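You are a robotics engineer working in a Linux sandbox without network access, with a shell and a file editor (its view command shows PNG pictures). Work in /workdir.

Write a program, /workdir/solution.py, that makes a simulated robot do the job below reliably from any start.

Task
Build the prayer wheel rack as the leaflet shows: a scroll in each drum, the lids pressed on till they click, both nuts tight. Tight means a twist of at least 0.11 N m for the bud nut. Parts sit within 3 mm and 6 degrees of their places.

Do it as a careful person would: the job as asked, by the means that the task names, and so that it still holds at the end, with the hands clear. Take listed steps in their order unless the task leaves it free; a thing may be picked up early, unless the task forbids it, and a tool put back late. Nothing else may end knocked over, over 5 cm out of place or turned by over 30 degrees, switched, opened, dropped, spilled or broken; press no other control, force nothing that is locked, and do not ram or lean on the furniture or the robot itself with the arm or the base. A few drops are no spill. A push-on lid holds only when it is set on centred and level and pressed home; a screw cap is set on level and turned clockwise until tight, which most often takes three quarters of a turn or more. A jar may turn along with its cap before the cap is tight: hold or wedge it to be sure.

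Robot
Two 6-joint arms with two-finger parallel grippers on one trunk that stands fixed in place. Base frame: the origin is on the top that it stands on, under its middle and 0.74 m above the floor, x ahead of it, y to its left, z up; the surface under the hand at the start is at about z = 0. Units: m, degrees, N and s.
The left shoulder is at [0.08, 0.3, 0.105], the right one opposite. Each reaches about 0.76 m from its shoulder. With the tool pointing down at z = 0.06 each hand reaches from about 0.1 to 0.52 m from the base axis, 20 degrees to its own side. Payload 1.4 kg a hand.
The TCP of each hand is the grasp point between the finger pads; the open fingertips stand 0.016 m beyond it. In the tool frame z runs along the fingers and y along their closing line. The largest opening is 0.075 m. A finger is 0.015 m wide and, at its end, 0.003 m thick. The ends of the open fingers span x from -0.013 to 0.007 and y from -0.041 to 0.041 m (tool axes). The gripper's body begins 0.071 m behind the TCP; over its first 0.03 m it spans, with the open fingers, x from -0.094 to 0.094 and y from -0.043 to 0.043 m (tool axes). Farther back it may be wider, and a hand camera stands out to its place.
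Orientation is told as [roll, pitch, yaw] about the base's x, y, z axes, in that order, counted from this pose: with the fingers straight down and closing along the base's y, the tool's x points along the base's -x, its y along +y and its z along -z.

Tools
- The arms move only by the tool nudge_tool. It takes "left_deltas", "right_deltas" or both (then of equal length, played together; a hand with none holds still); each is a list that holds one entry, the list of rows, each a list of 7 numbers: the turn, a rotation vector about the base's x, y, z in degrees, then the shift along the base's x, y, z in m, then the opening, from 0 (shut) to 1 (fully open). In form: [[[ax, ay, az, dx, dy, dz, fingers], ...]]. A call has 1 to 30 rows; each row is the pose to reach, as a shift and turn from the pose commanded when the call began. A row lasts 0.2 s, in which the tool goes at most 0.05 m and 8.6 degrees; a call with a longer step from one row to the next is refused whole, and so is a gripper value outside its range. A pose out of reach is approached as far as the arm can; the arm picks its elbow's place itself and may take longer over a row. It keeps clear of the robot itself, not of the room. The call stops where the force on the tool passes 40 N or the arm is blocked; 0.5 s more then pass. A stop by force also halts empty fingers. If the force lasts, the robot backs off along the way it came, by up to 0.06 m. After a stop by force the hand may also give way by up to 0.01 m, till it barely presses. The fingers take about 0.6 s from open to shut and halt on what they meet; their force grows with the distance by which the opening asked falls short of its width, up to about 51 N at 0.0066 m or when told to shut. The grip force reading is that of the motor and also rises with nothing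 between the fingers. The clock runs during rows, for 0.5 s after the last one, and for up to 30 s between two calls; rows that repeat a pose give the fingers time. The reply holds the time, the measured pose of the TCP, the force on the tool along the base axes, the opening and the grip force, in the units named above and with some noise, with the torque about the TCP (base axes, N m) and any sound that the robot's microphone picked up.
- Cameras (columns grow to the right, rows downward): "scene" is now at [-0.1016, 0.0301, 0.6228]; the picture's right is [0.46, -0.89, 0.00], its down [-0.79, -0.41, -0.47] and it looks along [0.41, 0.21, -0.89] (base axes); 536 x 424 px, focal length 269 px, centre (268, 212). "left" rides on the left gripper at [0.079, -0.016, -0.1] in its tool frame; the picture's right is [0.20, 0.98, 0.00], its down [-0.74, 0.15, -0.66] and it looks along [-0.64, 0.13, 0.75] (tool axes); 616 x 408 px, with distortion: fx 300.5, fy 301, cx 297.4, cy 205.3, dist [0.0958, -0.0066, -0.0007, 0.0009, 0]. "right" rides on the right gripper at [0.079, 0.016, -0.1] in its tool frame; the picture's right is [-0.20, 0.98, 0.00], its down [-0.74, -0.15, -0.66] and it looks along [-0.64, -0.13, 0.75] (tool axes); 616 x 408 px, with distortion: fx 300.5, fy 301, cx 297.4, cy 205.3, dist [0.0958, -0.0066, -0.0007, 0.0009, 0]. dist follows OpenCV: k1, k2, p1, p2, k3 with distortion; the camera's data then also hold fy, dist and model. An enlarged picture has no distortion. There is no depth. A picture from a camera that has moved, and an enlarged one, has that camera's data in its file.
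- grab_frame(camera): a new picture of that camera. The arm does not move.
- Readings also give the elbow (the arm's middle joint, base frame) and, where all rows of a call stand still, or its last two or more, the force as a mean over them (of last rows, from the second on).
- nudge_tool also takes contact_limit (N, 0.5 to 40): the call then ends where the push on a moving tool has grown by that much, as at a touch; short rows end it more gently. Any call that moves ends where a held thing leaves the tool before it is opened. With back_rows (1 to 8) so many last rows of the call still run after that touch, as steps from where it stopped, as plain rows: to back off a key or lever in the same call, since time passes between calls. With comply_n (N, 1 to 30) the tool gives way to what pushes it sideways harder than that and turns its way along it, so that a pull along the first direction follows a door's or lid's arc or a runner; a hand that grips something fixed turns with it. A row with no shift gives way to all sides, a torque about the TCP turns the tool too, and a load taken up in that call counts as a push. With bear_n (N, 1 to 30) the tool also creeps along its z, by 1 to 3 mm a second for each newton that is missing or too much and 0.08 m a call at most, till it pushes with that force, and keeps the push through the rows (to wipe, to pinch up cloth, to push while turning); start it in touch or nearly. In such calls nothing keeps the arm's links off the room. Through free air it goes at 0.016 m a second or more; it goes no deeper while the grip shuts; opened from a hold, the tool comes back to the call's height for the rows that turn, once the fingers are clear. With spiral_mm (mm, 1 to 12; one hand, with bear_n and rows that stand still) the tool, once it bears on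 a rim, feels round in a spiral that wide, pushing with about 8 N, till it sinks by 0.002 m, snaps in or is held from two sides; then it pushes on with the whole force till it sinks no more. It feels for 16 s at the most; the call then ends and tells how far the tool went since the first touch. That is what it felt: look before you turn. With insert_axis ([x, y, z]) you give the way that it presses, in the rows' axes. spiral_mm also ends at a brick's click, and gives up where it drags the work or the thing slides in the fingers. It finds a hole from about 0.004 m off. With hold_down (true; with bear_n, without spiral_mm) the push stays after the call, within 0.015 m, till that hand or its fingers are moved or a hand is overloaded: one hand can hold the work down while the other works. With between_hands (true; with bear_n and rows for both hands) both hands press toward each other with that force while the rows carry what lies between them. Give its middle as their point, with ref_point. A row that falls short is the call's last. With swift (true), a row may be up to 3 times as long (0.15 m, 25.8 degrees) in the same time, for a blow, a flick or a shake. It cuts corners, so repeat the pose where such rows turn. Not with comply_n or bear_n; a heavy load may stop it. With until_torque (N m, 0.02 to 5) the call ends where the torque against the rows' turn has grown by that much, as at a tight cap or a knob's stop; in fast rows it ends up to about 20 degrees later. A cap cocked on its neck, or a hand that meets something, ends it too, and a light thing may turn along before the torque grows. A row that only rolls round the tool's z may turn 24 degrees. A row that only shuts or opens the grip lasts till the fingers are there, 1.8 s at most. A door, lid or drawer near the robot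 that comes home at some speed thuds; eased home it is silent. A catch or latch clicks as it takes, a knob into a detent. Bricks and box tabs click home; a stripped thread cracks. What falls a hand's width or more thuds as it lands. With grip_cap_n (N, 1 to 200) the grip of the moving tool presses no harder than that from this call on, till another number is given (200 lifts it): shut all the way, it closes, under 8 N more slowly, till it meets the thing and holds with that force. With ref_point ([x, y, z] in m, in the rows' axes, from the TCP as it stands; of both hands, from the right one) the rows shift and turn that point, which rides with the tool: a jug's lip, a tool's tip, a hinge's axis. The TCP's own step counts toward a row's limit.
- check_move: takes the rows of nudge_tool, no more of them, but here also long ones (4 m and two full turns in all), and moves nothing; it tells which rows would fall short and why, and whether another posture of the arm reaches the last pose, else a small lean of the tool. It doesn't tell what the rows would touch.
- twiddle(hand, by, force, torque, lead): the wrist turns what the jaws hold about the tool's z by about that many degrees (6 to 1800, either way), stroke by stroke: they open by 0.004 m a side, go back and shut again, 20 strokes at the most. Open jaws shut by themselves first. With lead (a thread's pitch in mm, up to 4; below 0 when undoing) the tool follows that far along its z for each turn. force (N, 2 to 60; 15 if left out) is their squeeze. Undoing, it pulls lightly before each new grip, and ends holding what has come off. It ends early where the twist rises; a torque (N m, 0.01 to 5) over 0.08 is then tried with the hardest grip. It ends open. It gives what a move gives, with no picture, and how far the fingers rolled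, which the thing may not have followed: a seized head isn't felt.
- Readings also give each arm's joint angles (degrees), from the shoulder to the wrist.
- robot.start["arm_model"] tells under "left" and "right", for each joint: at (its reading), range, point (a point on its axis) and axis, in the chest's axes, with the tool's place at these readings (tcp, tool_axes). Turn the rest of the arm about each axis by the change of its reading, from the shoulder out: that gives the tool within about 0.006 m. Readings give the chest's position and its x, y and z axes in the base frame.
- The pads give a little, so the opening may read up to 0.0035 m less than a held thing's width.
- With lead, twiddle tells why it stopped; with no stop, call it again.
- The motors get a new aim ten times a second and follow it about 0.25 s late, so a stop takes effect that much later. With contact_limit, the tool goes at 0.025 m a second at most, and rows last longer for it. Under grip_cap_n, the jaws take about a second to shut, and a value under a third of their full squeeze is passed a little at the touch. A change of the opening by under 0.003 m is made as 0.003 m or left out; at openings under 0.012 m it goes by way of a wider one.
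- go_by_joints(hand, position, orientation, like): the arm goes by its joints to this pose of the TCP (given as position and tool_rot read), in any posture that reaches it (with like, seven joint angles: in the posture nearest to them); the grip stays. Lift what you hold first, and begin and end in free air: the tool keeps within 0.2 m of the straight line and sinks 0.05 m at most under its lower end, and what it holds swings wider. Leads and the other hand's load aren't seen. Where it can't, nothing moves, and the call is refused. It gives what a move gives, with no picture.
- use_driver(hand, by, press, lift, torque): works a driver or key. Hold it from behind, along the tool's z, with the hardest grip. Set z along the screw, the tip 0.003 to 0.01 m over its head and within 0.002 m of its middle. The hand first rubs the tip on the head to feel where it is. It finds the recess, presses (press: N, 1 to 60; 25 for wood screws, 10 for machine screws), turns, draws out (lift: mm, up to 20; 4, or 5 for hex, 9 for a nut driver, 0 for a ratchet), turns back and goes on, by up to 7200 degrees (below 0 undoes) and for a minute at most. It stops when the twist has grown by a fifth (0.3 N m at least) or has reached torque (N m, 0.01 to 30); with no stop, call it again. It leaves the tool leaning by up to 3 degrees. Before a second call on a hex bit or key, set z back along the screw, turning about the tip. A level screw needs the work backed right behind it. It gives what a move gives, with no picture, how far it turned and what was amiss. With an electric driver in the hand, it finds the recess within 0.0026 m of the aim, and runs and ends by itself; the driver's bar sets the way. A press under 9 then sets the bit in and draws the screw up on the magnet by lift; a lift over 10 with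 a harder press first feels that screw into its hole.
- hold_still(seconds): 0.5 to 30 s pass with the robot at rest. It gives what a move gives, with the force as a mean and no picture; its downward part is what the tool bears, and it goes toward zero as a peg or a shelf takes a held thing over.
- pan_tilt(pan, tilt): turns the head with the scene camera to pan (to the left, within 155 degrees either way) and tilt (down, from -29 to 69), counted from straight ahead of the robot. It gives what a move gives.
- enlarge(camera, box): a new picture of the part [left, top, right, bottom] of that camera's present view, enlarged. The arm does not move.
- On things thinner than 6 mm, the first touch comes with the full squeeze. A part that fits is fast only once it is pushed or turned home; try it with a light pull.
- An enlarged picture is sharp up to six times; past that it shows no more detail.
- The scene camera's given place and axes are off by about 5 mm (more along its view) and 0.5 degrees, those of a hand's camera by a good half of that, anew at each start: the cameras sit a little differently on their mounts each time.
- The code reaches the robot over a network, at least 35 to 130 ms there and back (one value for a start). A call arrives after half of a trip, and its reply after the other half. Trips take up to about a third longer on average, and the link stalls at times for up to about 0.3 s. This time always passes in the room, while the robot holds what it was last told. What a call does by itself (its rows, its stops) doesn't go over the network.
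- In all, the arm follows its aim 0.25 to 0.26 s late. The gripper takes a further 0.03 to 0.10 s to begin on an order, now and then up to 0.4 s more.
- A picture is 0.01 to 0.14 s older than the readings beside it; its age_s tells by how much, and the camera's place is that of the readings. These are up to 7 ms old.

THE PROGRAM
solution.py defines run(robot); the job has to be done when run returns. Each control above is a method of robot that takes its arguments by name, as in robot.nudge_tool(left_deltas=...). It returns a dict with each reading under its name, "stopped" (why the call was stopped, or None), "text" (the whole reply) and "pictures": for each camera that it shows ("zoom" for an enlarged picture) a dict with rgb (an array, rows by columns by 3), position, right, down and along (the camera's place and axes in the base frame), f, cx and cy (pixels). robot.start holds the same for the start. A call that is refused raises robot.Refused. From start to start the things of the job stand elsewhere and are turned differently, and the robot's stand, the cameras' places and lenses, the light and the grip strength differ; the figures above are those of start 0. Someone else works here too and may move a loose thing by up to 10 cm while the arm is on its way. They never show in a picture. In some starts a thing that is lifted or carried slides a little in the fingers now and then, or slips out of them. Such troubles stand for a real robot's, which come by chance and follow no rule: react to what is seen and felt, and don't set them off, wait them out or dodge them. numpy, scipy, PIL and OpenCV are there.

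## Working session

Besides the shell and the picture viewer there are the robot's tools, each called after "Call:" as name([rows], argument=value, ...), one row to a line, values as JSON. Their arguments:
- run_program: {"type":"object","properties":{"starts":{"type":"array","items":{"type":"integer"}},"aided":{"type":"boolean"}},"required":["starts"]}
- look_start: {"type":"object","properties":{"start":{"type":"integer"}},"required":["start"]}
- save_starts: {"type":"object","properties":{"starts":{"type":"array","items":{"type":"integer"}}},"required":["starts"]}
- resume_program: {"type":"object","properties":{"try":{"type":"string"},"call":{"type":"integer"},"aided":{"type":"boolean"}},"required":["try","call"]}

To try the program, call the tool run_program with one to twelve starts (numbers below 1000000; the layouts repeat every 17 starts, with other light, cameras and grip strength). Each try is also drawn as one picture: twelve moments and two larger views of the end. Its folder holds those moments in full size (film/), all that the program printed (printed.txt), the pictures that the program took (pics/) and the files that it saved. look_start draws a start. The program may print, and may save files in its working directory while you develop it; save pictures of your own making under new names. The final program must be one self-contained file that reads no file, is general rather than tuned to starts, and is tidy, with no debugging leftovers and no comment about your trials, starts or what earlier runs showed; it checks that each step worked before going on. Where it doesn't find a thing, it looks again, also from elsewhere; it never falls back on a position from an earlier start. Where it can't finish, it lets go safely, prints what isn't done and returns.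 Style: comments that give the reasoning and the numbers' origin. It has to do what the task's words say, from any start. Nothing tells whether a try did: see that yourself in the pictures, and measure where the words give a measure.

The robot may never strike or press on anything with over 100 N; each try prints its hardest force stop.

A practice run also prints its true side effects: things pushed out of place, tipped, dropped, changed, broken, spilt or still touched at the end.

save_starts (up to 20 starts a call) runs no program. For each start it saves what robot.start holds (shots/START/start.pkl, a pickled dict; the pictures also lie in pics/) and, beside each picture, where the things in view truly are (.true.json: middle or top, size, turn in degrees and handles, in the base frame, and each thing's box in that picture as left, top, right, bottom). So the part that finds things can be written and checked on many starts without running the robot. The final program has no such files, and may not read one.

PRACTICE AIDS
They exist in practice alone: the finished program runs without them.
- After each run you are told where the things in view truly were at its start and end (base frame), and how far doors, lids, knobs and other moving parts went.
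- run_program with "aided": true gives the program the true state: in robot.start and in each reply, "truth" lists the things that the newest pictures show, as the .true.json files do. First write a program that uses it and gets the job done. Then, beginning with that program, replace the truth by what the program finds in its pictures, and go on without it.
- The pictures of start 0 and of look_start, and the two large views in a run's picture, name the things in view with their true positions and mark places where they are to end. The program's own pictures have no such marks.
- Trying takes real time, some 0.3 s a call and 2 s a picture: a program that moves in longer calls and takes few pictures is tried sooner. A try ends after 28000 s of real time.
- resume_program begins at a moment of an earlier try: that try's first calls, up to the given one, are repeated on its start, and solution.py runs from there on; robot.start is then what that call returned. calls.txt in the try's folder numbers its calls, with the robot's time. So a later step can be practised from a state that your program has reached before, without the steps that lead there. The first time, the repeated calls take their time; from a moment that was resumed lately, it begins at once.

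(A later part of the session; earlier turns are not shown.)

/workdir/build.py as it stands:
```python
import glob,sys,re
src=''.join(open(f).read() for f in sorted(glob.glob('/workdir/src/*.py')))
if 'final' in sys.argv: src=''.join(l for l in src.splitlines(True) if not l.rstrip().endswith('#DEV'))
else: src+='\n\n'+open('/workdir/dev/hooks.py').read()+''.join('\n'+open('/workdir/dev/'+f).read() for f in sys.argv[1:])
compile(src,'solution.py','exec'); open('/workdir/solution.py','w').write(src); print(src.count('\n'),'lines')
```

```bash
cd /workdir; cat src/c_models.py src/d_arm.py
```

```text
# ---------------------------------------------------------------------------------------------
# The things of the job and the robot's body, in mm. The sizes were measured by fitting these very
# shapes to close pictures. A model's origin is the middle of its underside.
# ---------------------------------------------------------------------------------------------

SPINDLES, STUDS = (-76, 0, 76), (-128, 128)
BASE_TOP, SPINDLE_TOP, STUD_TOP = 26, 118, 131
NUT_ENTERS = 3.8  # how far a nut goes over its stud before the thread has to be turned
PRESSES = (8, 14, 20, 26, 31, 36)  # N; a lid takes 5 to 25, and the joints' friction some more
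TURNS = 9  # at most; at a pitch of 1 mm the rest of the way takes about six
TIGHT = 0.19  # N m: the 0.11 that is asked for, and more than twice the readings' noise on top

SHAPES = {
    "stand": [Box((0, 0, 13.85), (290, 83.8, 24.3), bevel=2)]
    + [Box((x, 0, 66.25), (22.3, 22.3, 80.5), bevel=2) for x in STUDS]
    + [Turned([(2.7, 106.5), (2.7, 128.8), (1.6, 130.3)], "steel", x) for x in STUDS]
    + [Turned([(2.55, 26), (2.55, 114.8), (0.8, 117.7)], "steel", x, pitch=3) for x in SPINDLES],
    "bush": [Turned([(10, 0), (10, 9)], "gold", pitch=1.2), Ring(4, 9)],
    "drum": [Turned([(26.85, 40.5), (26.85, 45.9), (25.75, 48.4)], "copper", bore=23.5),
             Turned([(25.35, 0), (26.85, 2.2), (26.85, 8)], "copper", bore=23.5),
             Turned([(25.75, 8), (25.75, 40.5)], "copper", bore=23.5), Ring(23.55, 48.4), Ring(3, 0, facing=-1)],
    "scroll": [Turned([(18.3, 0), (19.35, 1), (19.35, 36.1), (18, 37.4)], "gold"), Ring(3.45, 35.5)],
    "lid": [Turned([(26.95, 5.5), (26.95, 8.9), (9, 13.4)], "gold"), Turned([(22.1, 0), (23.3, 5.5)], "gold"),
            Turned([(9, 9), (9, 25), (7.65, 26)], "plain", pitch=1.5), Ring(3, 26), Ring(3, 0, facing=-1)],
    "rail": [Box((0, 0, 7.5), (290.3, 30.2, 15))] + [Ring(3.3, 15, x) for x in SPINDLES]
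    + [Ring(3.7, 15, x) for x in STUDS],
    "nut": [Turned([(10.4, 0), (12.95, 3.2), (12.9, 11.8), (5.4, 21.8), (0.65, 27.3)], "gold", pitch=1.5),
            Ring(10.4, 0, facing=-1), Ring(3, 0, facing=-1)],
}


class Kind:
    """How one kind of part is held and where it goes. Lengths are given in mm, forces in N."""

    def __init__(self, name, places, seat, height, width, low, pad, grip, weight):
        self.name, self.places, self.grip, self.weight = name, places, grip, weight
        self.seat, self.height = seat * MM, height * MM  # its underside on the stand; its height
        self.width, self.low = width * MM, low * MM  # width where it is held; fingertips' height
        self.pad = np.array([pad[0], 0, pad[1]]) * MM  # the point of the pads that meets its axis
        self.tip = (STUD_TOP if name in ("rail", "nut") else SPINDLE_TOP) * MM
        self.rest = self.tip - NUT_ENTERS * MM if name == "nut" else self.seat  # where it is let go


# In the leaflet's order. Drum and scroll are held high, so that they hang plumb and the scroll can
# be let well into its drum; a lid is held by its knob. The weights are from how far the arm sags.
KINDS = {kind.name: kind for kind in (
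    Kind("bush", SPINDLES, 26, 9, 20, 2.5, (-1, 11), 20, 0.2),
    Kind("drum", SPINDLES, 35, 48, 52, 27, (-5, 5), 30, 1.2),
    Kind("scroll", SPINDLES, 38.2, 37, 38, 24, (-2, 10), 12, 0.45),
    Kind("lid", SPINDLES, 77, 26, 18, 15.5, (-1, 11), 30, 0.45),
    Kind("rail", (0,), 106.4, 15, 30, 3, (-2, 10), 45, 1.0),
    Kind("nut", STUDS, 121.4, 27, 25.5, 3, (-1, 11), 40, 0.7))}


def tipped(name, waist, width, rights, rests):
    """A kind of part once it has fallen over. It is then held across its waist (a height on its axis).
    Tilted by less than rights it falls back upright; otherwise it comes to one of its other rests."""
    kind = copy.copy(KINDS[name])
    kind.waist, kind.width, kind.rights, kind.rests = waist * MM, width * MM, rights, rests
    return kind


# The rests are the tilts of the profile's faces. A part tips where its middle passes over the edge
# of its underside; rights keeps some 5 degrees short of that.
TIPPED = {kind.name: kind for kind in (
    tipped("bush", 4.5, 20, 60, (90,)), tipped("drum", 24, 52, 43, (90, 180)), tipped("scroll", 18.7, 38, 40, (90,)),
    tipped("lid", 7.2, 54, 58, (90, 138, 180)), tipped("nut", 7.5, 25.5, 38, (90, 128)))}


def lying(name, tilt):
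    """The pose of a part whose top is tilted toward x, with its middle over the origin, touching z = 0."""
    if not tilt:
        return np.eye(4)
    T = turn(1, tilt) @ shift(z=-KINDS[name].height / 2)
    corners = [(side * r, 0, z) for s in SHAPES[name] if isinstance(s, Turned) for r, z in zip(s.r, s.z) for side in (-1, 1)]
    return shift(z=-apply(T, corners)[:, 2].min()) @ T


def assembly(done):
    """The stand's shapes with those of the finished parts, given as (name, place). The rail serves
    as a landmark too; the others only hide things, for the drums' bright bands mislead a fit."""
    shapes = list(SHAPES["stand"])
    for name, place in done:
        if ({"bush": "drum", "scroll": "lid"}.get(name), place) not in done:  # else it is covered
            for shape in map(copy.copy, SHAPES[name]):
                shape.centre = shape.centre + (place * MM, 0, KINDS[name].seat)
                shape.colour = shape.colour if name == "rail" else None
                shapes.append(shape)
    return shapes


OPEN = 0.075
FINGER = [(15.5, -5.4, 5.5, 0, 2.8), (2.5, -17.5, 5.6, 0, 5.0), (-11.6, -30.1, 5.6, 0.85, 7.55),
          (-40.5, -56.7, 5.5, 2.7, 19.8), (-62, -85, 5.5, 3.5, 29)]


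def finger_shapes(width):
    wedges = [Wedge(FINGER[i:i + 2], width, side, "black" if i < 3 else None)
              for side in (-1, 1) for i in range(4)]
    return wedges + [Box((-38, 0, -80), (106, 70 + width / MM, 40), None)]


def chain(start, end, radius, count):
    """Balls (x, y, z, radius) along a line."""
    return np.c_[np.linspace(start, end, count), np.full(count, radius)]


def hand_balls(hand, width):
    """The hand as balls in tool axes. Their radii include a margin that grows away from the tips."""
    balls, table = [], np.array(FINGER)[::-1]
    for z in (15.5, 9, 2.5, -4, -11.6, -19, -26, -33, -40.5, -51, -62):
        back, front, _, thick = (np.interp(z, table[:, 0], table[:, k]) for k in range(1, 5))
        for side in (-1, 1):
            y = side * (width / 2 / MM + thick / 2)
            inset = min(thick / 2, (front - back) / 4)
            balls.append(chain((back + inset, y, z), (front - inset, y, z), thick / 2 + 0.5,
                               2 + int((front - back) / max(thick, 9))))
    balls += [chain((x, -36, -84), (x, 36, -84), 17, 5) for x in (-84, -64, -44, -24, -4)]
    balls += [chain((-44, 0, -120), (-44, 0, -165), 38, 3), chain((15, 0, -125), (65, 0, -115), 12, 4),
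              [(89, -16 * SIDE[hand], -111, 25)]]  # motor, the camera's stalk, the camera
    return np.vstack(balls) * MM


def part_balls(name):
    if name == "rail":
        return np.vstack([chain((-138, y, 7.5), (138, y, 7.5), 8.5, 15) for y in (-7, 7)]) * MM
    kind = KINDS[name]
    r = 0.027 if name == "lid" else kind.width / 2
    return np.array([(r * np.cos(a), r * np.sin(a), z, MM) for a in np.radians(range(0, 360, 45))
                     for z in (0, kind.height)] + [(0, 0, 0, MM)])


# The robot's own body, as large as it is taken to be by check_move, to whose answers these numbers
# were fitted: the arms' feet and columns, and the head's post, which leans back from the origin.
FEET = [Box((60, y, 0), (62, 203, 114), bevel=15) for y in (-300, 300)]
FIXED_BALLS = np.vstack([(60, y, z, r) for y in (-300, 300) for z, r in ((45, 34), (99, 56))]
                        + [chain((16, 0, 50), (-150, 0, 440), 22, 17), chain((-16, 0, 0), (-16, 0, 27), 58, 2)]) * MM


def link_balls(hand, q):
    """Balls for the upper arm (the first six), forearm and wrist; q may be an array of postures."""
    shoulder, elbow, pitch, yaw, tool = links(hand, q)
    pieces = [(shoulder, chain((-8, 0, 40), (-8, 0, 264), 41, 6)), (elbow, chain((-55, 0, 14), (-40, 0, 75), 48, 2)),
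              (elbow, chain((-32, 0, 120), (0, 0, 252), 45, 4)), (yaw, chain((0, 0, 0), (0, 0, 0), 45, 1))]
    return np.concatenate([carried(T, balls * MM) for T, balls in pieces], -2)


def carried(T, balls):
    points = apply(T, balls[:, :3])
    return np.concatenate([points, np.broadcast_to(balls[:, 3:], points.shape[:-1] + (1,))], -1)


# ---------------------------------------------------------------------------------------------
# What is known only roughly: joint zeros, camera mounts and the things' poses share one Kalman
# filter, so that every picture improves both the things' places and the arm that took it.
# ---------------------------------------------------------------------------------------------

class Setback(Exception):
    """A step didn't work out; the job looks again and tries anew."""


class Belief:
    def __init__(self):
        self.x, self.P = np.zeros(0), np.zeros((0, 0))

    def add(self, cov):
        slot = len(self.x) + np.arange(len(cov))
        self.x, self.P = np.pad(self.x, (0, len(cov))), np.pad(self.P, (0, len(cov)))
        self.loosen(slot, cov)
        return slot

    def loosen(self, slot, cov, keep=1.0):
        """Keep that share of what is known about these numbers, and add new doubt."""
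        keep = keep * np.ones(len(slot))
        self.x[slot] *= keep
        self.P[slot] *= keep[:, None]
        self.P[:, slot] *= keep
        self.P[np.ix_(slot, slot)] += cov

    def predict(self, pose, slots):
        """For a function that gives a pose: its value, its slope and its covariance."""
        T, J, tiny = pose(), np.zeros((6, len(self.x))), 1e-5
        for i in np.unique(slots):
            self.x[i] += tiny
            J[:, i] = gap(T, pose()) / tiny
            self.x[i] -= tiny
        return T, J, J @ self.P @ J.T + spread(0.03, 0.1)

    def learn(self, pose, J, before, T, after):
        """Take in that this pose, expected with covariance before, is T with covariance after."""
        gain = self.P @ J.T @ inv(before)
        for _ in range(3):  # repeated, since the first errors are too large for one linear step
            self.x += gain @ gap(pose(), T)
        self.P -= gain @ (before - after) @ gain.T
        self.P = (self.P + self.P.T) / 2

    def impose(self, pose, slots, T, cov):
        """Take in that a pose is T, to within the covariance cov."""
        prior, J, before = self.predict(pose, slots)
        after = inv(inv(before) + inv(cov))
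        self.learn(pose, J, before, prior @ step(after @ inv(cov) @ gap(prior, T)), after)


def on_table(mm, degrees=0.1):
    """Covariance of something that stands flat, its place and heading known that well."""
    return spread((0.1, 0.1, degrees), (mm, mm, 0.15))


class Thing:
    """A rigid thing whose pose is given in that of its carrier: the table, the stand or an arm."""

    def __init__(self, belief, name, pose, cov, tilt=0):
        self.belief, self.name, self.shapes = belief, name, SHAPES[name]
        self.size, self.slot = 0.16 if name in ("stand", "rail") else 0.045, belief.add(0 * cov)
        self.put(None, pose, cov, tilt)
        self.place, self.doubtful = None, False  # where on the stand it sits; if it may have fallen over
        # Highlights lead a fit astray alike in every picture: in tilt (rad) and in distance (as a
        # share of it), and most of all on the small, faceted nut.
        shine = {"nut": 1, "stand": 0.005, "rail": 0.005}.get(name, 0.17)
        self.bias = belief.add(np.diag([0.05, 0.05, 0.022]) ** 2 * shine ** 2)

    def put(self, carrier, local, cov, tilt=0):
        """Give it a new pose. For a part that lies on the table at a tilt, that is the spot under it."""
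        self.carrier, self.anchor, self.tilt = carrier, local, tilt
        self.kind, self.rest = (TIPPED if tilt else KINDS).get(self.name), lying(self.name, 0 if carrier else tilt)
        self.belief.loosen(self.slot, cov, keep=0)

    def local(self):
        return self.anchor @ step(self.belief.x[self.slot]) @ self.rest

    def middle(self):
        return apply(self.pose(), (self.kind.height / 2 if self.kind else 0.05) * UP)

    def pose(self):
        return self.carrier.pose() @ self.local() if self.carrier else self.local()

    def seen(self, camera):
        """Its pose before a camera as a fit would find it."""
        middle, (roll, pitch, far) = shift(z=self.kind.height / 2 if self.kind else 0), self.belief.x[self.bias]
        T = inv(camera) @ self.pose() @ middle @ step([roll, pitch, 0, 0, 0, 0])
        return shift(*far * T[:3, 3]) @ T @ inv(middle)

    def slots(self):
        return np.r_[self.slot, self.carrier.slots()] if self.carrier else self.slot


# Friction lets each joint trail its command by LAG degrees, and by LOADED more for each metre of
# lever that the arm's weight has on it (both measured by reversing). The joints' stiffness, in
# N m per radian, comes from the force readings with the fingers on the table.
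LAG, LOADED = np.array([0.4, 0.2, 0.2, 0.85, 0.8, 0.85]), np.array([0, 3.6, 3.6, 2.2, 1.5, 0])
STIFFNESS = np.array([80, 80, 80, 10, 10, 10])
# What an arm's readings leave out, as standard deviations (from pictures of a known thing in many
# postures). Fixed: the joints' zeros (degrees), their sag (degrees per metre of lever) and a shift
# of the tool (m). Changing as the arm moves: the joints' play (degrees) and a further drift (m).
ZERO, SAG, OFFSET = np.array([1.5, 2.5, 3, 4, 3, 3]), np.full(4, 4.0), np.full(3, 0.03)
PLAY, DRIFT = np.array([0.22, 0.12, 0.12, 0.2, 0.25, 0.3]), np.full(3, 0.002)


class Arm:
    """One arm. Postures q are motor readings; poses are where the tool is believed to be truly."""

    def __init__(self, rig, hand):
        self.rig, self.belief, self.hand = rig, rig.belief, hand
        # The fingertips are read to some millimetres in front of the arm, whatever the joints' errors.
        front = inverse(hand, shift(0.35, 0.3 * SIDE[hand], 0.1) @ DOWN)
        cov = np.diag(np.r_[ZERO, SAG, OFFSET, PLAY, DRIFT] ** 2)
        H = jacobian(hand, front)[3:] @ np.radians(self.effects(front))
        self.unknown = cov - cov @ H.T @ inv(H @ cov @ H.T + np.eye(3) * 0.007 ** 2) @ H @ cov
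        self.slot = self.belief.add(self.unknown)
        self.mount = self.belief.add(spread(0.35, (2.5, 2.5, 4)))
        self.q, self.load, self.opening, self.lag = None, None, 1.0, np.zeros((2, 6))
        self.aim, self.shunned = None, []  # the pose it is working at, and those at which that failed
        self.take(rig.robot.start)
        self.command, self.told, self.adrift = self.q.copy(), self.reading, False
        self.lens = inv(self.reading) @ View(rig.robot.start["pictures"][hand]).told

    def take(self, reply):
        """Take over the readings of a reply."""
        j, side = reply[self.hand + "_joint angles"], SIDE[self.hand]
        q = np.array([-side * j[0], j[1], j[3], j[4], side * (j[5] - 90), side * j[6]])
        self.reading = shift(*reply[self.hand + "_position"])
        self.reading[:3, :3] = Rotation.from_euler(
            "xyz", reply[self.hand + "_tool_rot"], degrees=True).as_matrix() @ DOWN[:3, :3]
        if self.q is not None and np.abs(q - self.q).max() > 0.15:
            moved = np.abs(q - self.q)
            keep = np.exp(-np.r_[moved / 10, np.full(3, (norm(moved) / 50) ** 1.5)])
            fresh = np.r_[PLAY, DRIFT] ** 2 * (1 - keep ** 2) + np.r_[np.minimum(moved, 0.6 * PLAY), 0, 0, 0] ** 2
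            self.belief.loosen(self.slot[-9:], np.diag(fresh), keep)
        self.q, self.angles, self.here, self.width = q, list(j), self.effects(q), reply[self.hand + "_gripper_width"]
        self.force, self.torque = np.array(reply[self.hand + "_ft_force"]), np.array(reply[self.hand + "_torque"])

    def levers(self, q):
        """For each joint, the lever that the weight of the arm beyond it has on it."""
        points = [T[..., :3, 3] for T in links(self.hand, q)]
        axes = jacobian(self.hand, q)[..., :3, :]
        levers = [(np.cross(UP, np.mean(points[i + 1:], 0) - points[i]) * axes[..., i + 1]).sum(-1) for i in range(4)]
        return np.stack([0 * levers[0], *levers, 0 * levers[0]], -1)

    def leads(self, q):
        """By how much a command has to lead each joint to turn it down (first row) or up."""
        levers = self.levers(q)
        half = LAG + LOADED * np.abs(levers)
        carrying = self.bearing(q, np.zeros(3), -self.load.kind.weight) if self.load else 0
        return np.array([-half, half]) - 0.2 * LOADED * levers + carrying + self.lag

    def effects(self, q):
        """How many degrees each joint truly differs from its reading, per unit of each unknown."""
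        J = jacobian(self.hand, q)
        Jt, sags = np.swapaxes(J, -1, -2), self.levers(q)[..., None, 1:5]
        shifts = np.degrees(np.linalg.solve(Jt @ J + np.eye(6) * 0.03 ** 2, Jt[..., 3:]))
        own = np.broadcast_to(np.eye(6), J.shape)
        return np.concatenate([own, own[..., 1:5] * sags, shifts, own, shifts], -1)

    def true(self, q):
        return q + self.effects(q) @ self.belief.x[self.slot]

    def pose(self):
        return forward(self.hand, self.q + self.here @ self.belief.x[self.slot])

    def slots(self):
        return self.slot

    def balls(self, Q=None, every=1):
        """Arm and hand as they stand, or in an array of postures; the hand's balls may be thinned out."""
        true = self.true(self.q if Q is None else Q)
        hand = hand_balls(self.hand, self.width)[::-every] + [0, 0, 0, 0.002 * (every - 1)]
        return np.concatenate([link_balls(self.hand, true), carried(forward(self.hand, true), hand)], -2)

    def posture(self, T):
        """The readings at which the tool truly is at T (or at each of an array of poses)."""
        wanted = inverse(self.hand, T)
        fine = np.isfinite(wanted).all(-1)
        q = wanted[fine]
        for _ in range(5 if len(q) else 0):
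            q = q + wanted[fine] - self.true(q)
        wanted[fine] = q
        return wanted

    def rows(self, commands):
        poses = forward(self.hand, commands)
        turns = Rotation.from_matrix(poses[:, :3, :3] @ self.told[:3, :3].T).as_rotvec(degrees=True)
        for before, vector in zip(turns, turns[1:]):  # past half a turn it has to grow on, not flip
            vector[:] = min(vector, vector - 360 * unit(vector), key=lambda v: norm(v - before))
        return [np.c_[turns, poses[:, :3, 3] - self.told[:3, 3], np.full(len(poses), self.opening)].tolist()]

    def spaced(self, postures, stride=0.047, degrees=8.2, start=None):
        """The postures, with as many between them as keep each row within these steps."""
        out = [self.command if start is None else start]
        for q in postures:
            for count in itertools.count(1):
                way = np.linspace(out[-1], q, count + 1)
                T = forward(self.hand, way)
                turned = Rotation.from_matrix(T[1:, :3, :3] @ T[:-1, :3, :3].transpose(0, 2, 1)).magnitude()
                if norm(np.diff(T[:, :3, 3], axis=0), axis=1).max() <= stride and turned.max() <= np.radians(degrees):
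                    break
            out += list(way[1:])
        return np.array(out[1:])

    def reachable(self, commands):
        """How many of these commands the robot would carry out before it has to keep clear of itself."""
        reply = self.rig.call("check_move", **{self.hand + "_deltas": self.rows(commands)})
        short = re.search(r"fall short: row (\d+)", reply["text"])
        if short: log("SHORT", self.hand, len(commands), commands[int(short[1]) - 1], reply["text"][:200])  #DEV
        return int(short[1]) - 1 if short else len(commands)

    def nudge(self, commands, **options):
        reply = self.rig.call("nudge_tool", **{self.hand + "_deltas": self.rows(commands)}, **options)
        self.command, self.told = commands[-1], forward(self.hand, commands[-1])
        if reply["stopped"]:
            self.lose_track()
            raise Setback(f"the {self.hand} arm stopped: {reply['stopped']}")

    def send(self, commands, **options):
        """Give joint commands as rows, as far as the robot can follow them; tells if it could. A row
        that fell short would leave it unknown from which pose the next ones count."""
        commands = self.spaced(np.clip(commands, LIMITS[0] + 0.3, LIMITS[1] - 0.3))
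        most = 30 if norm(np.array(self.rows(commands))[0, :, :3], axis=1).max() < 170 else 20
        for part in np.array_split(commands, (len(commands) + most - 1) // most):
            count = self.reachable(part)
            if count:
                self.nudge(part[:count], **options)
            if count < len(part):
                return False
        return True

    def lose_track(self):
        """Rows count from the last command, and a call that ends early leaves that near the tool."""
        self.command, self.told, self.adrift = self.q.copy(), self.reading, True

    def regain_track(self):
        """A move by joints goes to an absolute pose, so that the command is known again. Close to
        the robot's own body it is refused, and has to wait for the next time."""
        if self.adrift:
            command, T = self.q.copy(), forward(self.hand, self.q)
            angles = Rotation.from_matrix((T @ DOWN)[:3, :3]).as_euler("xyz", degrees=True)
            with contextlib.suppress(Setback):
                self.rig.call("go_by_joints", hand=self.hand, position=T[:3, 3].tolist(),
                              orientation=angles.tolist(), like=self.angles)
                self.command, self.told, self.adrift = command, T, False
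                log("regained", self.hand, self.command - self.q)  #DEV

    def follow(self, path, learn=0.35, **options):
        """Pass through postures. Each joint's command leads by its friction lag, so that it arrives.
        In free air the lags are corrected by the share learn of what is left, and a path that can't
        be followed is a Setback. With learn = 0 the arm may meet something, and goes as far as it can."""
        within = np.logical_and.accumulate(room_in_joints(np.array(path)) > 0)
        if learn and not within.all():
            raise Setback("a pose is out of reach")
        path = np.vstack([self.q, np.array(path)[within]])
        lead, commands, way, true = self.command - self.q, [self.command], np.zeros(6), self.true(path)
        for i in range(1, len(path)):
            ahead = true[i:] - true[i - 1]
            far = np.abs(ahead) > 0.12  # a joint with less to go is better left where it sticks
            first = np.sign(ahead[far.argmax(0), range(6)]) * far.any(0)
            way = np.where(first != 0, first, way)
            lead = np.where(way == 0, lead, np.where(way > 0, *self.leads(path[i])[::-1]))
            commands.append(path[i] + lead - np.where(way != 0, 0, true[i] - true[0]))
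        whole = self.send(commands[1:] + commands[-1:], **options)
        left = path[-1] - self.q
        log("follow", self.hand, "miss", -left, "mm", (forward(self.hand, self.q) - forward(self.hand, path[-1]))[:3, 3] / MM, "way", way, "" if whole and within.all() else "CUT")  #DEV
        if learn:
            error = gap(forward(self.hand, self.q), forward(self.hand, path[-1]))
            if not whole or norm(error[:3]) > np.radians(4) or norm(error[3:]) > 0.02:
                raise Setback(f"the {self.hand} arm fell short")
            for j in np.flatnonzero((true[-1] - true[max(len(true) - 3, 0)]) * way > 0.45):
                side = int(way[j] > 0)
                self.lag[side, j] = np.clip(self.lag[side, j] + learn * np.clip(left[j], -1, 1), -0.8, 0.8)

    def line(self, goal, stride=0.012, learn=0.35):
        """Take the tool straight to a pose, by that far a row."""
        start = self.pose()
        d = gap(start, goal)
        count = int(max(norm(d[3:]) / stride, norm(d[:3]) / (3 * stride))) + 1
        self.follow(self.posture(np.array([start @ step(d * t) for t in np.linspace(0, 1, count + 1)[1:]])), learn)

    def swing(self, postures):
        """Go through postures by the joints, easing off at the end so as not to overshoot."""
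        path = self.spaced(postures, 0.04, 7.5, self.q)
        last = np.vstack([self.q, path])[-2]
        self.follow(np.vstack([path[:-1], last + 0.6 * (path[-1] - last), path[-1]]))

    def settle(self, goal):
        """Arrive at a pose to about 0.5 mm. Small steps are lost in the friction, so the tool backs
        off upward and comes in with every joint turning, each the way it goes on as the tool sinks."""
        q, above = self.posture(np.array([goal, shift(z=5 * MM) @ goal]))
        side = np.where(np.abs(above - q) > 0.05, np.sign(above - q), np.where(self.command > self.q, -1, 1))
        back = side * np.maximum(np.abs(above - q), 0.6)
        self.follow([q + back, q + back, q + back / 2, q], learn=0.6)

    def bearing(self, q, point, force):
        """What has to be added to a command for a point of the tool to bear down with that force."""
        lever = forward(self.hand, self.true(q))[..., :3, :3] @ point
        wrench = -force * np.concatenate([np.cross(lever, UP), UP + 0 * lever], -1)
        return np.degrees((wrench[..., None] * jacobian(self.hand, self.true(q))).sum(-2) / STIFFNESS)

    def set_fingers(self, width, force=None):
        """Open to a width, or with a width of 0 grip with that force."""
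        self.opening = min(width / OPEN, 1.0)
        self.nudge(self.command[None], **({"grip_cap_n": force} if force else {}))
```

```bash
cd /workdir; python build.py x_fall.py; cat src/e_world.py
```

```text
2422 lines


# ---------------------------------------------------------------------------------------------
# Looking: finding the things, keeping track of them, and mapping what else stands on the table
# ---------------------------------------------------------------------------------------------

CELL = 0.01
GRID = np.stack([*np.meshgrid(np.arange(-0.35, 0.95, CELL), np.arange(-1.1, 1.1, CELL), indexing="ij"),
                 np.zeros((130, 220))], -1)
ROUND = ("bush", "nut", "scroll", "lid", "drum")
EITHER_WAY_UP = ("bush", "scroll")
FOUND = 0.42  # the share of its outline by which a thing counts as seen; 0.6 to 0.9 is usual
# How far a thing may have moved since it was last seen; the smaller doubts are tried first.
ON_TABLE = (on_table(0.3), on_table(4, 1.5), on_table(40, 10))
IN_HAND = (spread((0.15, 0.3, 0.1), 0.15), spread((1.5, 6, 1), (4, 1, 4)), spread((3, 20, 2), (10, 1.5, 10)))


def from_bases(P):
    """Distance on the table to the nearer arm's base."""
    return np.hypot(P[..., 0] - 0.06, np.abs(P[..., 1]) - 0.3)


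def settled(T):
    """A pose made level, and set on the table or on the stand's base, whichever is nearer."""
    return shift(*T[:2, 3], BASE_TOP * MM * (T[2, 3] > BASE_TOP / 2 * MM)) @ turn(2, heading(T[:3, 0]))


def disc(radius):
    return cv2.getStructuringElement(cv2.MORPH_ELLIPSE, (2 * int(radius) + 1,) * 2)


def silhouette(view, shapes, T):
    mask = np.zeros(view.size[::-1], np.uint8)
    for shape in shapes:
        points = apply(T, shape.outline(inv(T)[:3, 3])[0])
        points = points[points[:, 2] > 0.02]
        if len(points) > 2:
            uv = np.clip(view.project(points), -3000, 3000)
            cv2.fillConvexPoly(mask, cv2.convexHull(np.round(uv).astype(np.int32)), 1)
    return mask


class Rig:
    """The robot with what is known about it and about the table."""

    def __init__(self, robot):
        self.robot, self.belief = robot, Belief()
        self.arms = [Arm(self, hand) for hand in SIDE]
        self.head_mount = self.belief.add(spread(0.5, (5, 5, 8)))
        self.pan, self.clicked, self.chance = None, False, np.random.default_rng(0)
        self.stand, self.things, self.done = None, [], []
        self.lost = {}  # by name, where a part was last known to be before it fell or went missing
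        self.bare, self.covered, self.searched = np.zeros((3,) + GRID.shape[:2], bool)
        self.map_clutter()

    def call(self, name, **arguments):
        try:
            reply = getattr(self.robot, name)(**arguments)
        except self.robot.Refused as refusal:
            raise Setback(f"{name} was refused: {refusal}") from refusal
        count_call(name, reply)  #DEV
        self.clicked |= bool(re.search("snap|click", str(reply.get("heard"))))
        for arm in self.arms if "left_position" in reply else ():
            arm.take(reply)
        return reply

    def other(self, arm):
        return self.arms[arm is self.arms[0]]

    def loose(self, name=None):
        return [t for t in self.things if t.kind and not t.carrier and name in (None, t.name)]

    def seated(self, name):
        return [t for t in self.things if t.name == name and t.carrier is self.stand]

    def missing(self, name):
        return len(self.open_places(name)) > sum(t.name == name for t in self.things)

    def open_places(self, name):
        return [place for place in KINDS[name].places if (name, place) not in self.done]

    def lose(self, part, fell=False):
        """Strike a part off the list. If it fell, it may also have knocked a neighbour over."""
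        log("lost", part.name, part.middle())  #DEV
        self.things.remove(part)
        self.lost[part.name] = part.middle()
        for other in self.loose():
            other.doubtful |= other.name in ROUND and fell and norm((other.middle() - part.middle())[:2]) < 0.08

    def finish(self, part):
        """From now on a part counts as a piece of the stand."""
        self.things.remove(part)
        self.done.append((part.name, part.place))
        self.stand.shapes, self.clicked = assembly(self.done), False
        for arm in self.arms:
            arm.aim, arm.shunned = None, []

    def picture(self, arm=None, box=None):
        """A view from that arm's camera (or the scene camera). It holds until the robot moves."""
        name = arm.hand if arm else "scene"
        view = View(self.call("enlarge", camera=name, box=box)["pictures"]["zoom"] if box else
                    self.call("grab_frame", camera=name)["pictures"][name])
        view.arm, x = arm, lambda: self.belief.x
        if arm:
            view.slots = np.r_[arm.slots(), arm.mount]
            view.camera = lambda: arm.pose() @ arm.lens @ step(x()[arm.mount])
        else:
            view.slots, view.camera = self.head_mount, lambda: view.told @ step(x()[self.head_mount])
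        balls = [FIXED_BALLS] + [a.balls() if a is not arm else link_balls(a.hand, a.true(a.q))[:6] for a in self.arms]
        balls = carried(inv(view.camera()), np.vstack(balls))
        balls = balls[np.argsort(-balls[:, 2])]
        for (u, v), (_, _, depth, radius) in zip(view.project(balls[:, :3]), balls):
            if depth > 1.5 * radius and abs(u) + abs(v) < 5000:  # the links' corners stand out a little
                cv2.circle(view.robot, (int(u), int(v)), int(1.15 * view.f[0] * radius / depth), depth, -1)
        return view

    def closer(self, view, point, size):
        """The view enlarged to that far round a point, or the view itself where that gains little."""
        p = apply(inv(view.camera()), point)
        half = np.maximum(view.f[1] * size * norm(p) / p[2] ** 2 / view.size[1], 1 / 12) * view.size
        if p[2] < 0.05 or half[0] > 0.3 * view.size[0]:
            return view
        middle = np.clip(view.project(p), half + 1, view.size - half - 1)
        return self.picture(view.arm, [int(v) for v in np.r_[middle - half, middle + half]])

    def screens(self, view, T, size, but=None):
        """What may hide something of that size at T before the camera."""
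        to_camera, found = inv(view.camera()), []
        for thing in self.things:
            pose = to_camera @ thing.pose()
            apart = norm(unit(pose[:3, 3]) - unit(T[:3, 3]))
            if thing is not but and apart < 1.2 * (size / norm(T[:3, 3]) + thing.size / norm(pose[:3, 3])):
                found.append((pose, thing.shapes))
        if view.arm:
            found.append((to_camera @ view.arm.pose(), finger_shapes(view.arm.width)))
        return found

    def measure(self, view, shapes, pose, slots, others):
        """Fit shapes to a view near where they are expected. Returns the share of their outline
        that was found (0 for a fit that can't be right), and what there is to learn from it."""
        prior, J, cov = self.belief.predict(pose, slots)

        def merit(found):
            d = gap(prior, found[0])
            return found[2] * min(found[3] / 40, 1) - 0.002 * d @ inv(cov) @ d

        best = fit(view, shapes, prior, prior, cov, others)
        blur = np.sqrt(np.trace(cov[3:, 3:])) * view.f[0] / norm(prior[:3, 3])  # in pixels
        for seed in range(int(np.clip(blur / 2.5, best[2] < 0.7, 4))):  # one search alone can go astray
            start = search(view, shapes, prior, 2 * cov, others, seed)
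            best = max(best, fit(view, shapes, start, prior, cov, others), key=merit)
        T, after, share, count = best
        d = gap(prior, T)
        share *= min(count / 22, 1) * (d @ inv(cov) @ d < 36)
        show_fit(view, shapes, prior, T, others, cov, after, share, count, share > FOUND)  #DEV
        return share, (pose, J, cov, T, after)

    def observe(self, view, thing, *doubts):
        """Find a thing in a view, allowing in turn for its having shifted by each of the doubts.
        A wider search finds false matches more easily, so it has to do clearly better."""
        def pose():
            return thing.seen(view.camera())

        others, known = self.screens(view, pose(), thing.size, thing), self.belief.P
        best = FOUND, known, None
        for level, doubt in enumerate(doubts or (0.0,)):
            if best[0] < 0.62:
                self.belief.P = known.copy()
                self.belief.loosen(thing.slot, doubt)
                share, lesson = self.measure(view, thing.shapes, pose, np.r_[view.slots, thing.slots(), thing.bias], others)
                if share > best[0] + (0.2 if best[2] else 0.12 * bool(level)):
                    best = share, self.belief.P, lesson
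        self.belief.P = best[1]
        if best[2]:
            self.belief.learn(*best[2])
        return bool(best[2])

    def in_sight(self, view, thing):
        """Whether most of a thing's outline should show in a view."""
        T = inv(view.camera()) @ thing.pose()
        P, N, _ = outline(thing.shapes, T, self.screens(view, T, thing.size, thing))
        return T[2, 3] > 0.05 and in_pixels(view, T, P, N)[3].sum() > 0.6 * len(outline(thing.shapes, T)[0])

    def observe_fingers(self, view):
        """The fingers in their own camera's picture tell how the camera sits on the hand."""
        arm = view.arm
        share, lesson = self.measure(view, finger_shapes(arm.width), lambda: inv(view.camera()) @ arm.pose(), arm.mount, ())
        if share > 0.6:
            self.belief.learn(*lesson)

    def from_stand(self, point):
        """How far from the stand's base a point is, seen from above; below 0 over it."""
        return SHAPES["stand"][0].distance(apply(inv(self.stand.pose()), np.r_[point[:2], BASE_TOP / 2 * MM]))

    def explained(self, view, margin=3 * MM, but_base=False):
        """The pixels taken up by the robot and by the things already known, with a margin."""
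        to_camera, mask = inv(view.camera()), view.robot < FAR
        for thing in self.things + [view.arm] * bool(view.arm):
            T = to_camera @ thing.pose()
            if T[2, 3] > 0.03:
                shapes = finger_shapes(thing.width) if thing is view.arm else thing.shapes[but_base and thing is self.stand:]
                mask |= cv2.dilate(silhouette(view, shapes, T), disc(1.5 + view.f[0] * margin / T[2, 3])) > 0
        return mask

    def likeness(self, view, shapes, pose, cov, ground=("wood",)):
        """How well a model, searched for near a pose, matches: its score (0 if it doesn't) and pose."""
        camera = view.camera()
        prior = inv(camera) @ pose
        others = self.screens(view, prior, 0.16 if shapes[0].colour == "red" else 0.06)
        T, _, share, count = fit(view, shapes, search(view, shapes, prior, cov, others, count=240), prior, cov, others)
        body = silhouette(view, [s for s in shapes if s.colour != "steel"], T)
        rim = cv2.dilate(body, disc(2 + view.f[0] * 4 * MM / T[2, 3])) > cv2.dilate(body, disc(1))
        body, rim = (body > 0) & view.fresh, rim & view.fresh
        if share < 0.45 or count < 0.55 * len(outline(shapes, T)[0]) or not body.any() or not rim.any():
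            return 0, None
        material = view.maps[shapes[0].colour]
        fill, spill, wood = material[body].mean(), material[rim].mean(), sum(view.maps[k][rim].mean() for k in ground)
        log("  like", [k for k in SHAPES if SHAPES[k] is shapes], (camera @ T)[:3, 3], "share %.2f fill %.2f spill %.2f wood %.2f" % (share, fill, spill, wood))  #DEV
        # A part is filled with its material and has table round it; the leaflet's drawings have paper.
        return (share + fill - 2 * spill if fill > 0.55 and spill < 0.35 and wood > 0.3 else 0), camera @ T

    def adopt(self, view, name, spot, tilt=0):
        """Add a thing to the list that stands on the table or on the stand's base, if it is seen there."""
        cov = on_table(15, 10 if tilt % 180 else 0.1 if name in ROUND else 3)
        thing = Thing(self.belief, name, settled(spot), cov, tilt)
        if self.observe(view, thing):
            self.things.append(thing)
            self.stand, thing.doubtful = thing if name == "stand" else self.stand, name in self.lost and name in ROUND
            log("found", name, thing.middle(), "tilt", tilt, "heading %.0f" % heading(spot[:3, 0]))  #DEV
            return True
        return False

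    def find_lacquered(self, view, name):
        """Look for the stand or the rail: the red as seen from above is matched with a rectangle."""
        base = SHAPES[name][0]
        uv = view.project(apply(inv(view.camera()), GRID.reshape(-1, 3) + 1.5 * base.half[2] * UP))
        shown = view.inside(uv) & (sample((~self.explained(view)).astype(np.float32), uv) > 0.5)
        red = ((2 * sample(view.maps["red"], uv) - 1) * shown).reshape(GRID.shape[:2]).astype(np.float32)
        offsets, yaws, scores = np.mgrid[-20:21, -20:21].transpose(1, 2, 0) * CELL, np.arange(0, 180, 4), []
        for yaw in yaws:
            beyond = (np.abs(offsets @ turn(2, yaw)[:2, :2]) - base.half[:2]).max(-1)
            inner, band = ramp(beyond, CELL / 2, -CELL / 2), (beyond > CELL) & (beyond < 3 * CELL)
            scores.append(cv2.filter2D(red, -1, inner / inner.sum() - 0.5 * band / band.sum()))
        scores = np.array(scores) * (from_bases(GRID) < 0.8)
        for _ in range(3):
            k, i, j = np.unravel_index(scores.argmax(), scores.shape)
            if scores[k, i, j] < 0.4:
                break
            close = self.closer(view, GRID[i, j] + 0.03 * UP, 0.2)
            close.fresh = ~self.explained(close)
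            score, pose = self.likeness(close, SHAPES[name], shift(*GRID[i, j]) @ turn(2, yaws[k]),
                                        spread((0.7, 0.7, 4), (25, 15, 6)))
            if score and self.adopt(close, name, pose):
                return
            scores[:, norm(GRID - GRID[i, j], axis=-1) < 0.06] = 0

    def scan(self, view):
        """Bring the list of things in line with a view: drop what has gone, add what is new."""
        to_camera = inv(view.camera())
        for part in self.loose():
            T = to_camera @ part.pose()
            P = outline(part.shapes, T, self.screens(view, T, part.size, part))[0]
            points = apply(T, 0.6 * P + 0.2 * part.kind.height * UP)
            uv = view.project(points)
            uv = uv[view.shows(uv, points[:, 2])]
            if len(uv) > 0.7 * len(outline(part.shapes, T)[0]):
                own = cv2.dilate(view.maps[part.shapes[0].colour], disc(view.f[0] * 6 * MM / T[2, 3]))
                if sample(own, uv).mean() < 0.25 and sample(view.maps["wood"] + view.maps["red"], uv).mean() > 0.7:
                    self.lose(part)
        for name in ("stand", "rail"):
            if not any(t.name == name for t in self.things) and (self.stand or name == "stand"):
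                self.find_lacquered(view, name)
        tried = []
        while True:
            brass = (view.maps["copper"] > 0.3) & ~self.explained(view)
            if any(self.missing(name) and self.from_stand(point) < 0.05 for name, point in self.lost.items()):
                brass |= (view.maps["gold"] > view.maps["red"] + 0.3) & ~self.explained(view, but_base=True)
            _, _, stats, middles = cv2.connectedComponentsWithStats(brass.astype(np.uint8))
            for area, middle in sorted(zip(stats[1:, 4], map(tuple, middles[1:])), reverse=True):
                point = view.on_level(view.camera(), np.array(middle), 0.012)
                if point is None or from_bases(point) > 0.85 or any(norm(point - p) < 0.012 for p in tried):
                    continue
                # A bush, the smallest part, shows some 300 square mm; the largest about ten times that.
                if 80 < area * (apply(to_camera, point)[2] / view.f[0] / MM) ** 2 < 12000 and area >= 3:
                    tried.append(point)
                    if self.identify(self.closer(view, point, 0.06), point):
                        break
            else:
                return

    def matches(self, view, name, point, fallen):
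        """How well a kind of round part matches on the ray to a point: upright on the table or, if it
        may have fallen, at any of its rests and on the stand's base too. Gives (score, name, spot, tilt)."""
        eye, found = view.camera()[:3, 3], []
        for tilt, level in itertools.product((0,) + TIPPED[name].rests * fallen, (0, BASE_TOP * MM)[:1 + fallen]):
            rest, turned = lying(name, tilt), bool(tilt % 180)
            height = level + apply(rest, KINDS[name].height / 2 * UP)[2]
            centre = eye + (point - eye) * (eye[2] - height) / (eye[2] - point[2])
            if fallen and (self.from_stand(centre) > 0.01 if level else self.from_stand(centre) < 0):
                continue
            cov = moved_on(spread((0.7, 0.7, 18 if turned else 0.1), (10, 10, 2)), rest)
            for yaw in range(0, 180 if name in EITHER_WAY_UP else 360, 45) if turned else (0,):
                score, pose = self.likeness(view, SHAPES[name], shift(*centre[:2], level) @ turn(2, yaw) @ rest, cov,
                                            ("wood", "red")[:1 + fallen])
                found += [(score, name, pose @ inv(rest), tilt)] if score else []
        return found

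    def identify(self, view, point):
        """Try each kind of round part at a spot of brass colour, and adopt the best that matches."""
        view.fresh, matches = ~self.explained(view, MM, bool(self.lost)), []
        for name in ROUND:
            fallen = name in self.lost and self.missing(name) and self.from_clutter(point * [1, 1, 0]) > -0.02
            matches += self.matches(view, name, point, bool(fallen))
        score, *match = max(matches, key=lambda match: match[0], default=(0,))
        return score > 1.0 and self.adopt(view, *match)

    def rests_seen(self, view, part):
        """The matches, at all of its rests, for a part that is already on the list."""
        self.things.remove(part)
        view.fresh = ~self.explained(view, MM, True)
        keep_view(self, view, part)  #DEV
        matches = self.matches(view, part.name, part.middle(), True)
        self.things.append(part)
        return matches

    def note_table(self, view):
        """Note where a view shows bare table, and where something that isn't of the job covers it."""
        points = apply(inv(view.camera()), GRID)
        uv = view.project(points)
        near = cv2.dilate(self.explained(view, 8 * MM).astype(np.uint8), disc(0.03 * view.f[0]))
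        shown = view.inside(uv) & (points[..., 2] > 0.05)
        wood = sample(view.maps["wood"], uv) > 0.5
        self.bare |= shown & wood
        self.searched |= shown & wood
        self.covered |= shown & ~wood & (sample(near, uv) == 0)
        self.map_clutter()

    def map_clutter(self):
        """Signed distance to the nearest patch that was never seen bare (jars, leaflet, walls)."""
        clutter = cv2.morphologyEx((self.covered & ~self.bare).astype(np.uint8), cv2.MORPH_OPEN, disc(1))
        clutter = cv2.morphologyEx(clutter, cv2.MORPH_CLOSE, disc(2))
        outside, inside = (np.minimum(cv2.distanceTransform(m, cv2.DIST_L2, 5), 50) for m in (1 - clutter, clutter))
        self.clutter = (outside - inside) * CELL - CELL

    def from_clutter(self, P):
        """Clearance of points from the clutter. Its height isn't seen: it is taken to be a jar's at
        the edge, and to rise steeply behind that, as the leaflet does."""
        d = sample(self.clutter, (P[..., 1::-1] - GRID[0, 0, 1::-1]) / CELL)
        return np.maximum(d, P[..., 2] - np.clip(0.115 - 3 * (d + 0.03), 0.115, 0.3))

    def overview(self, pan):
        """The scene camera's view at that pan, tilted so as to take in 0.1 to 1 m from the post."""
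        if pan != self.pan:
            self.call("pan_tilt", pan=pan, tilt=58)
            self.pan = pan
        return self.picture()

    def survey(self):
        for pan in (60, 0, -60)[::1 if self.pan == 60 else -1]:
            view = self.overview(pan)
            if self.stand and self.in_sight(view, self.stand):
                # Seen from several pans, the stand also shows how the camera sits on the head.
                self.observe(self.closer(view, self.stand.middle(), 0.2), self.stand, *ON_TABLE)
            self.scan(view)
            if self.stand:
                self.note_table(view)
```

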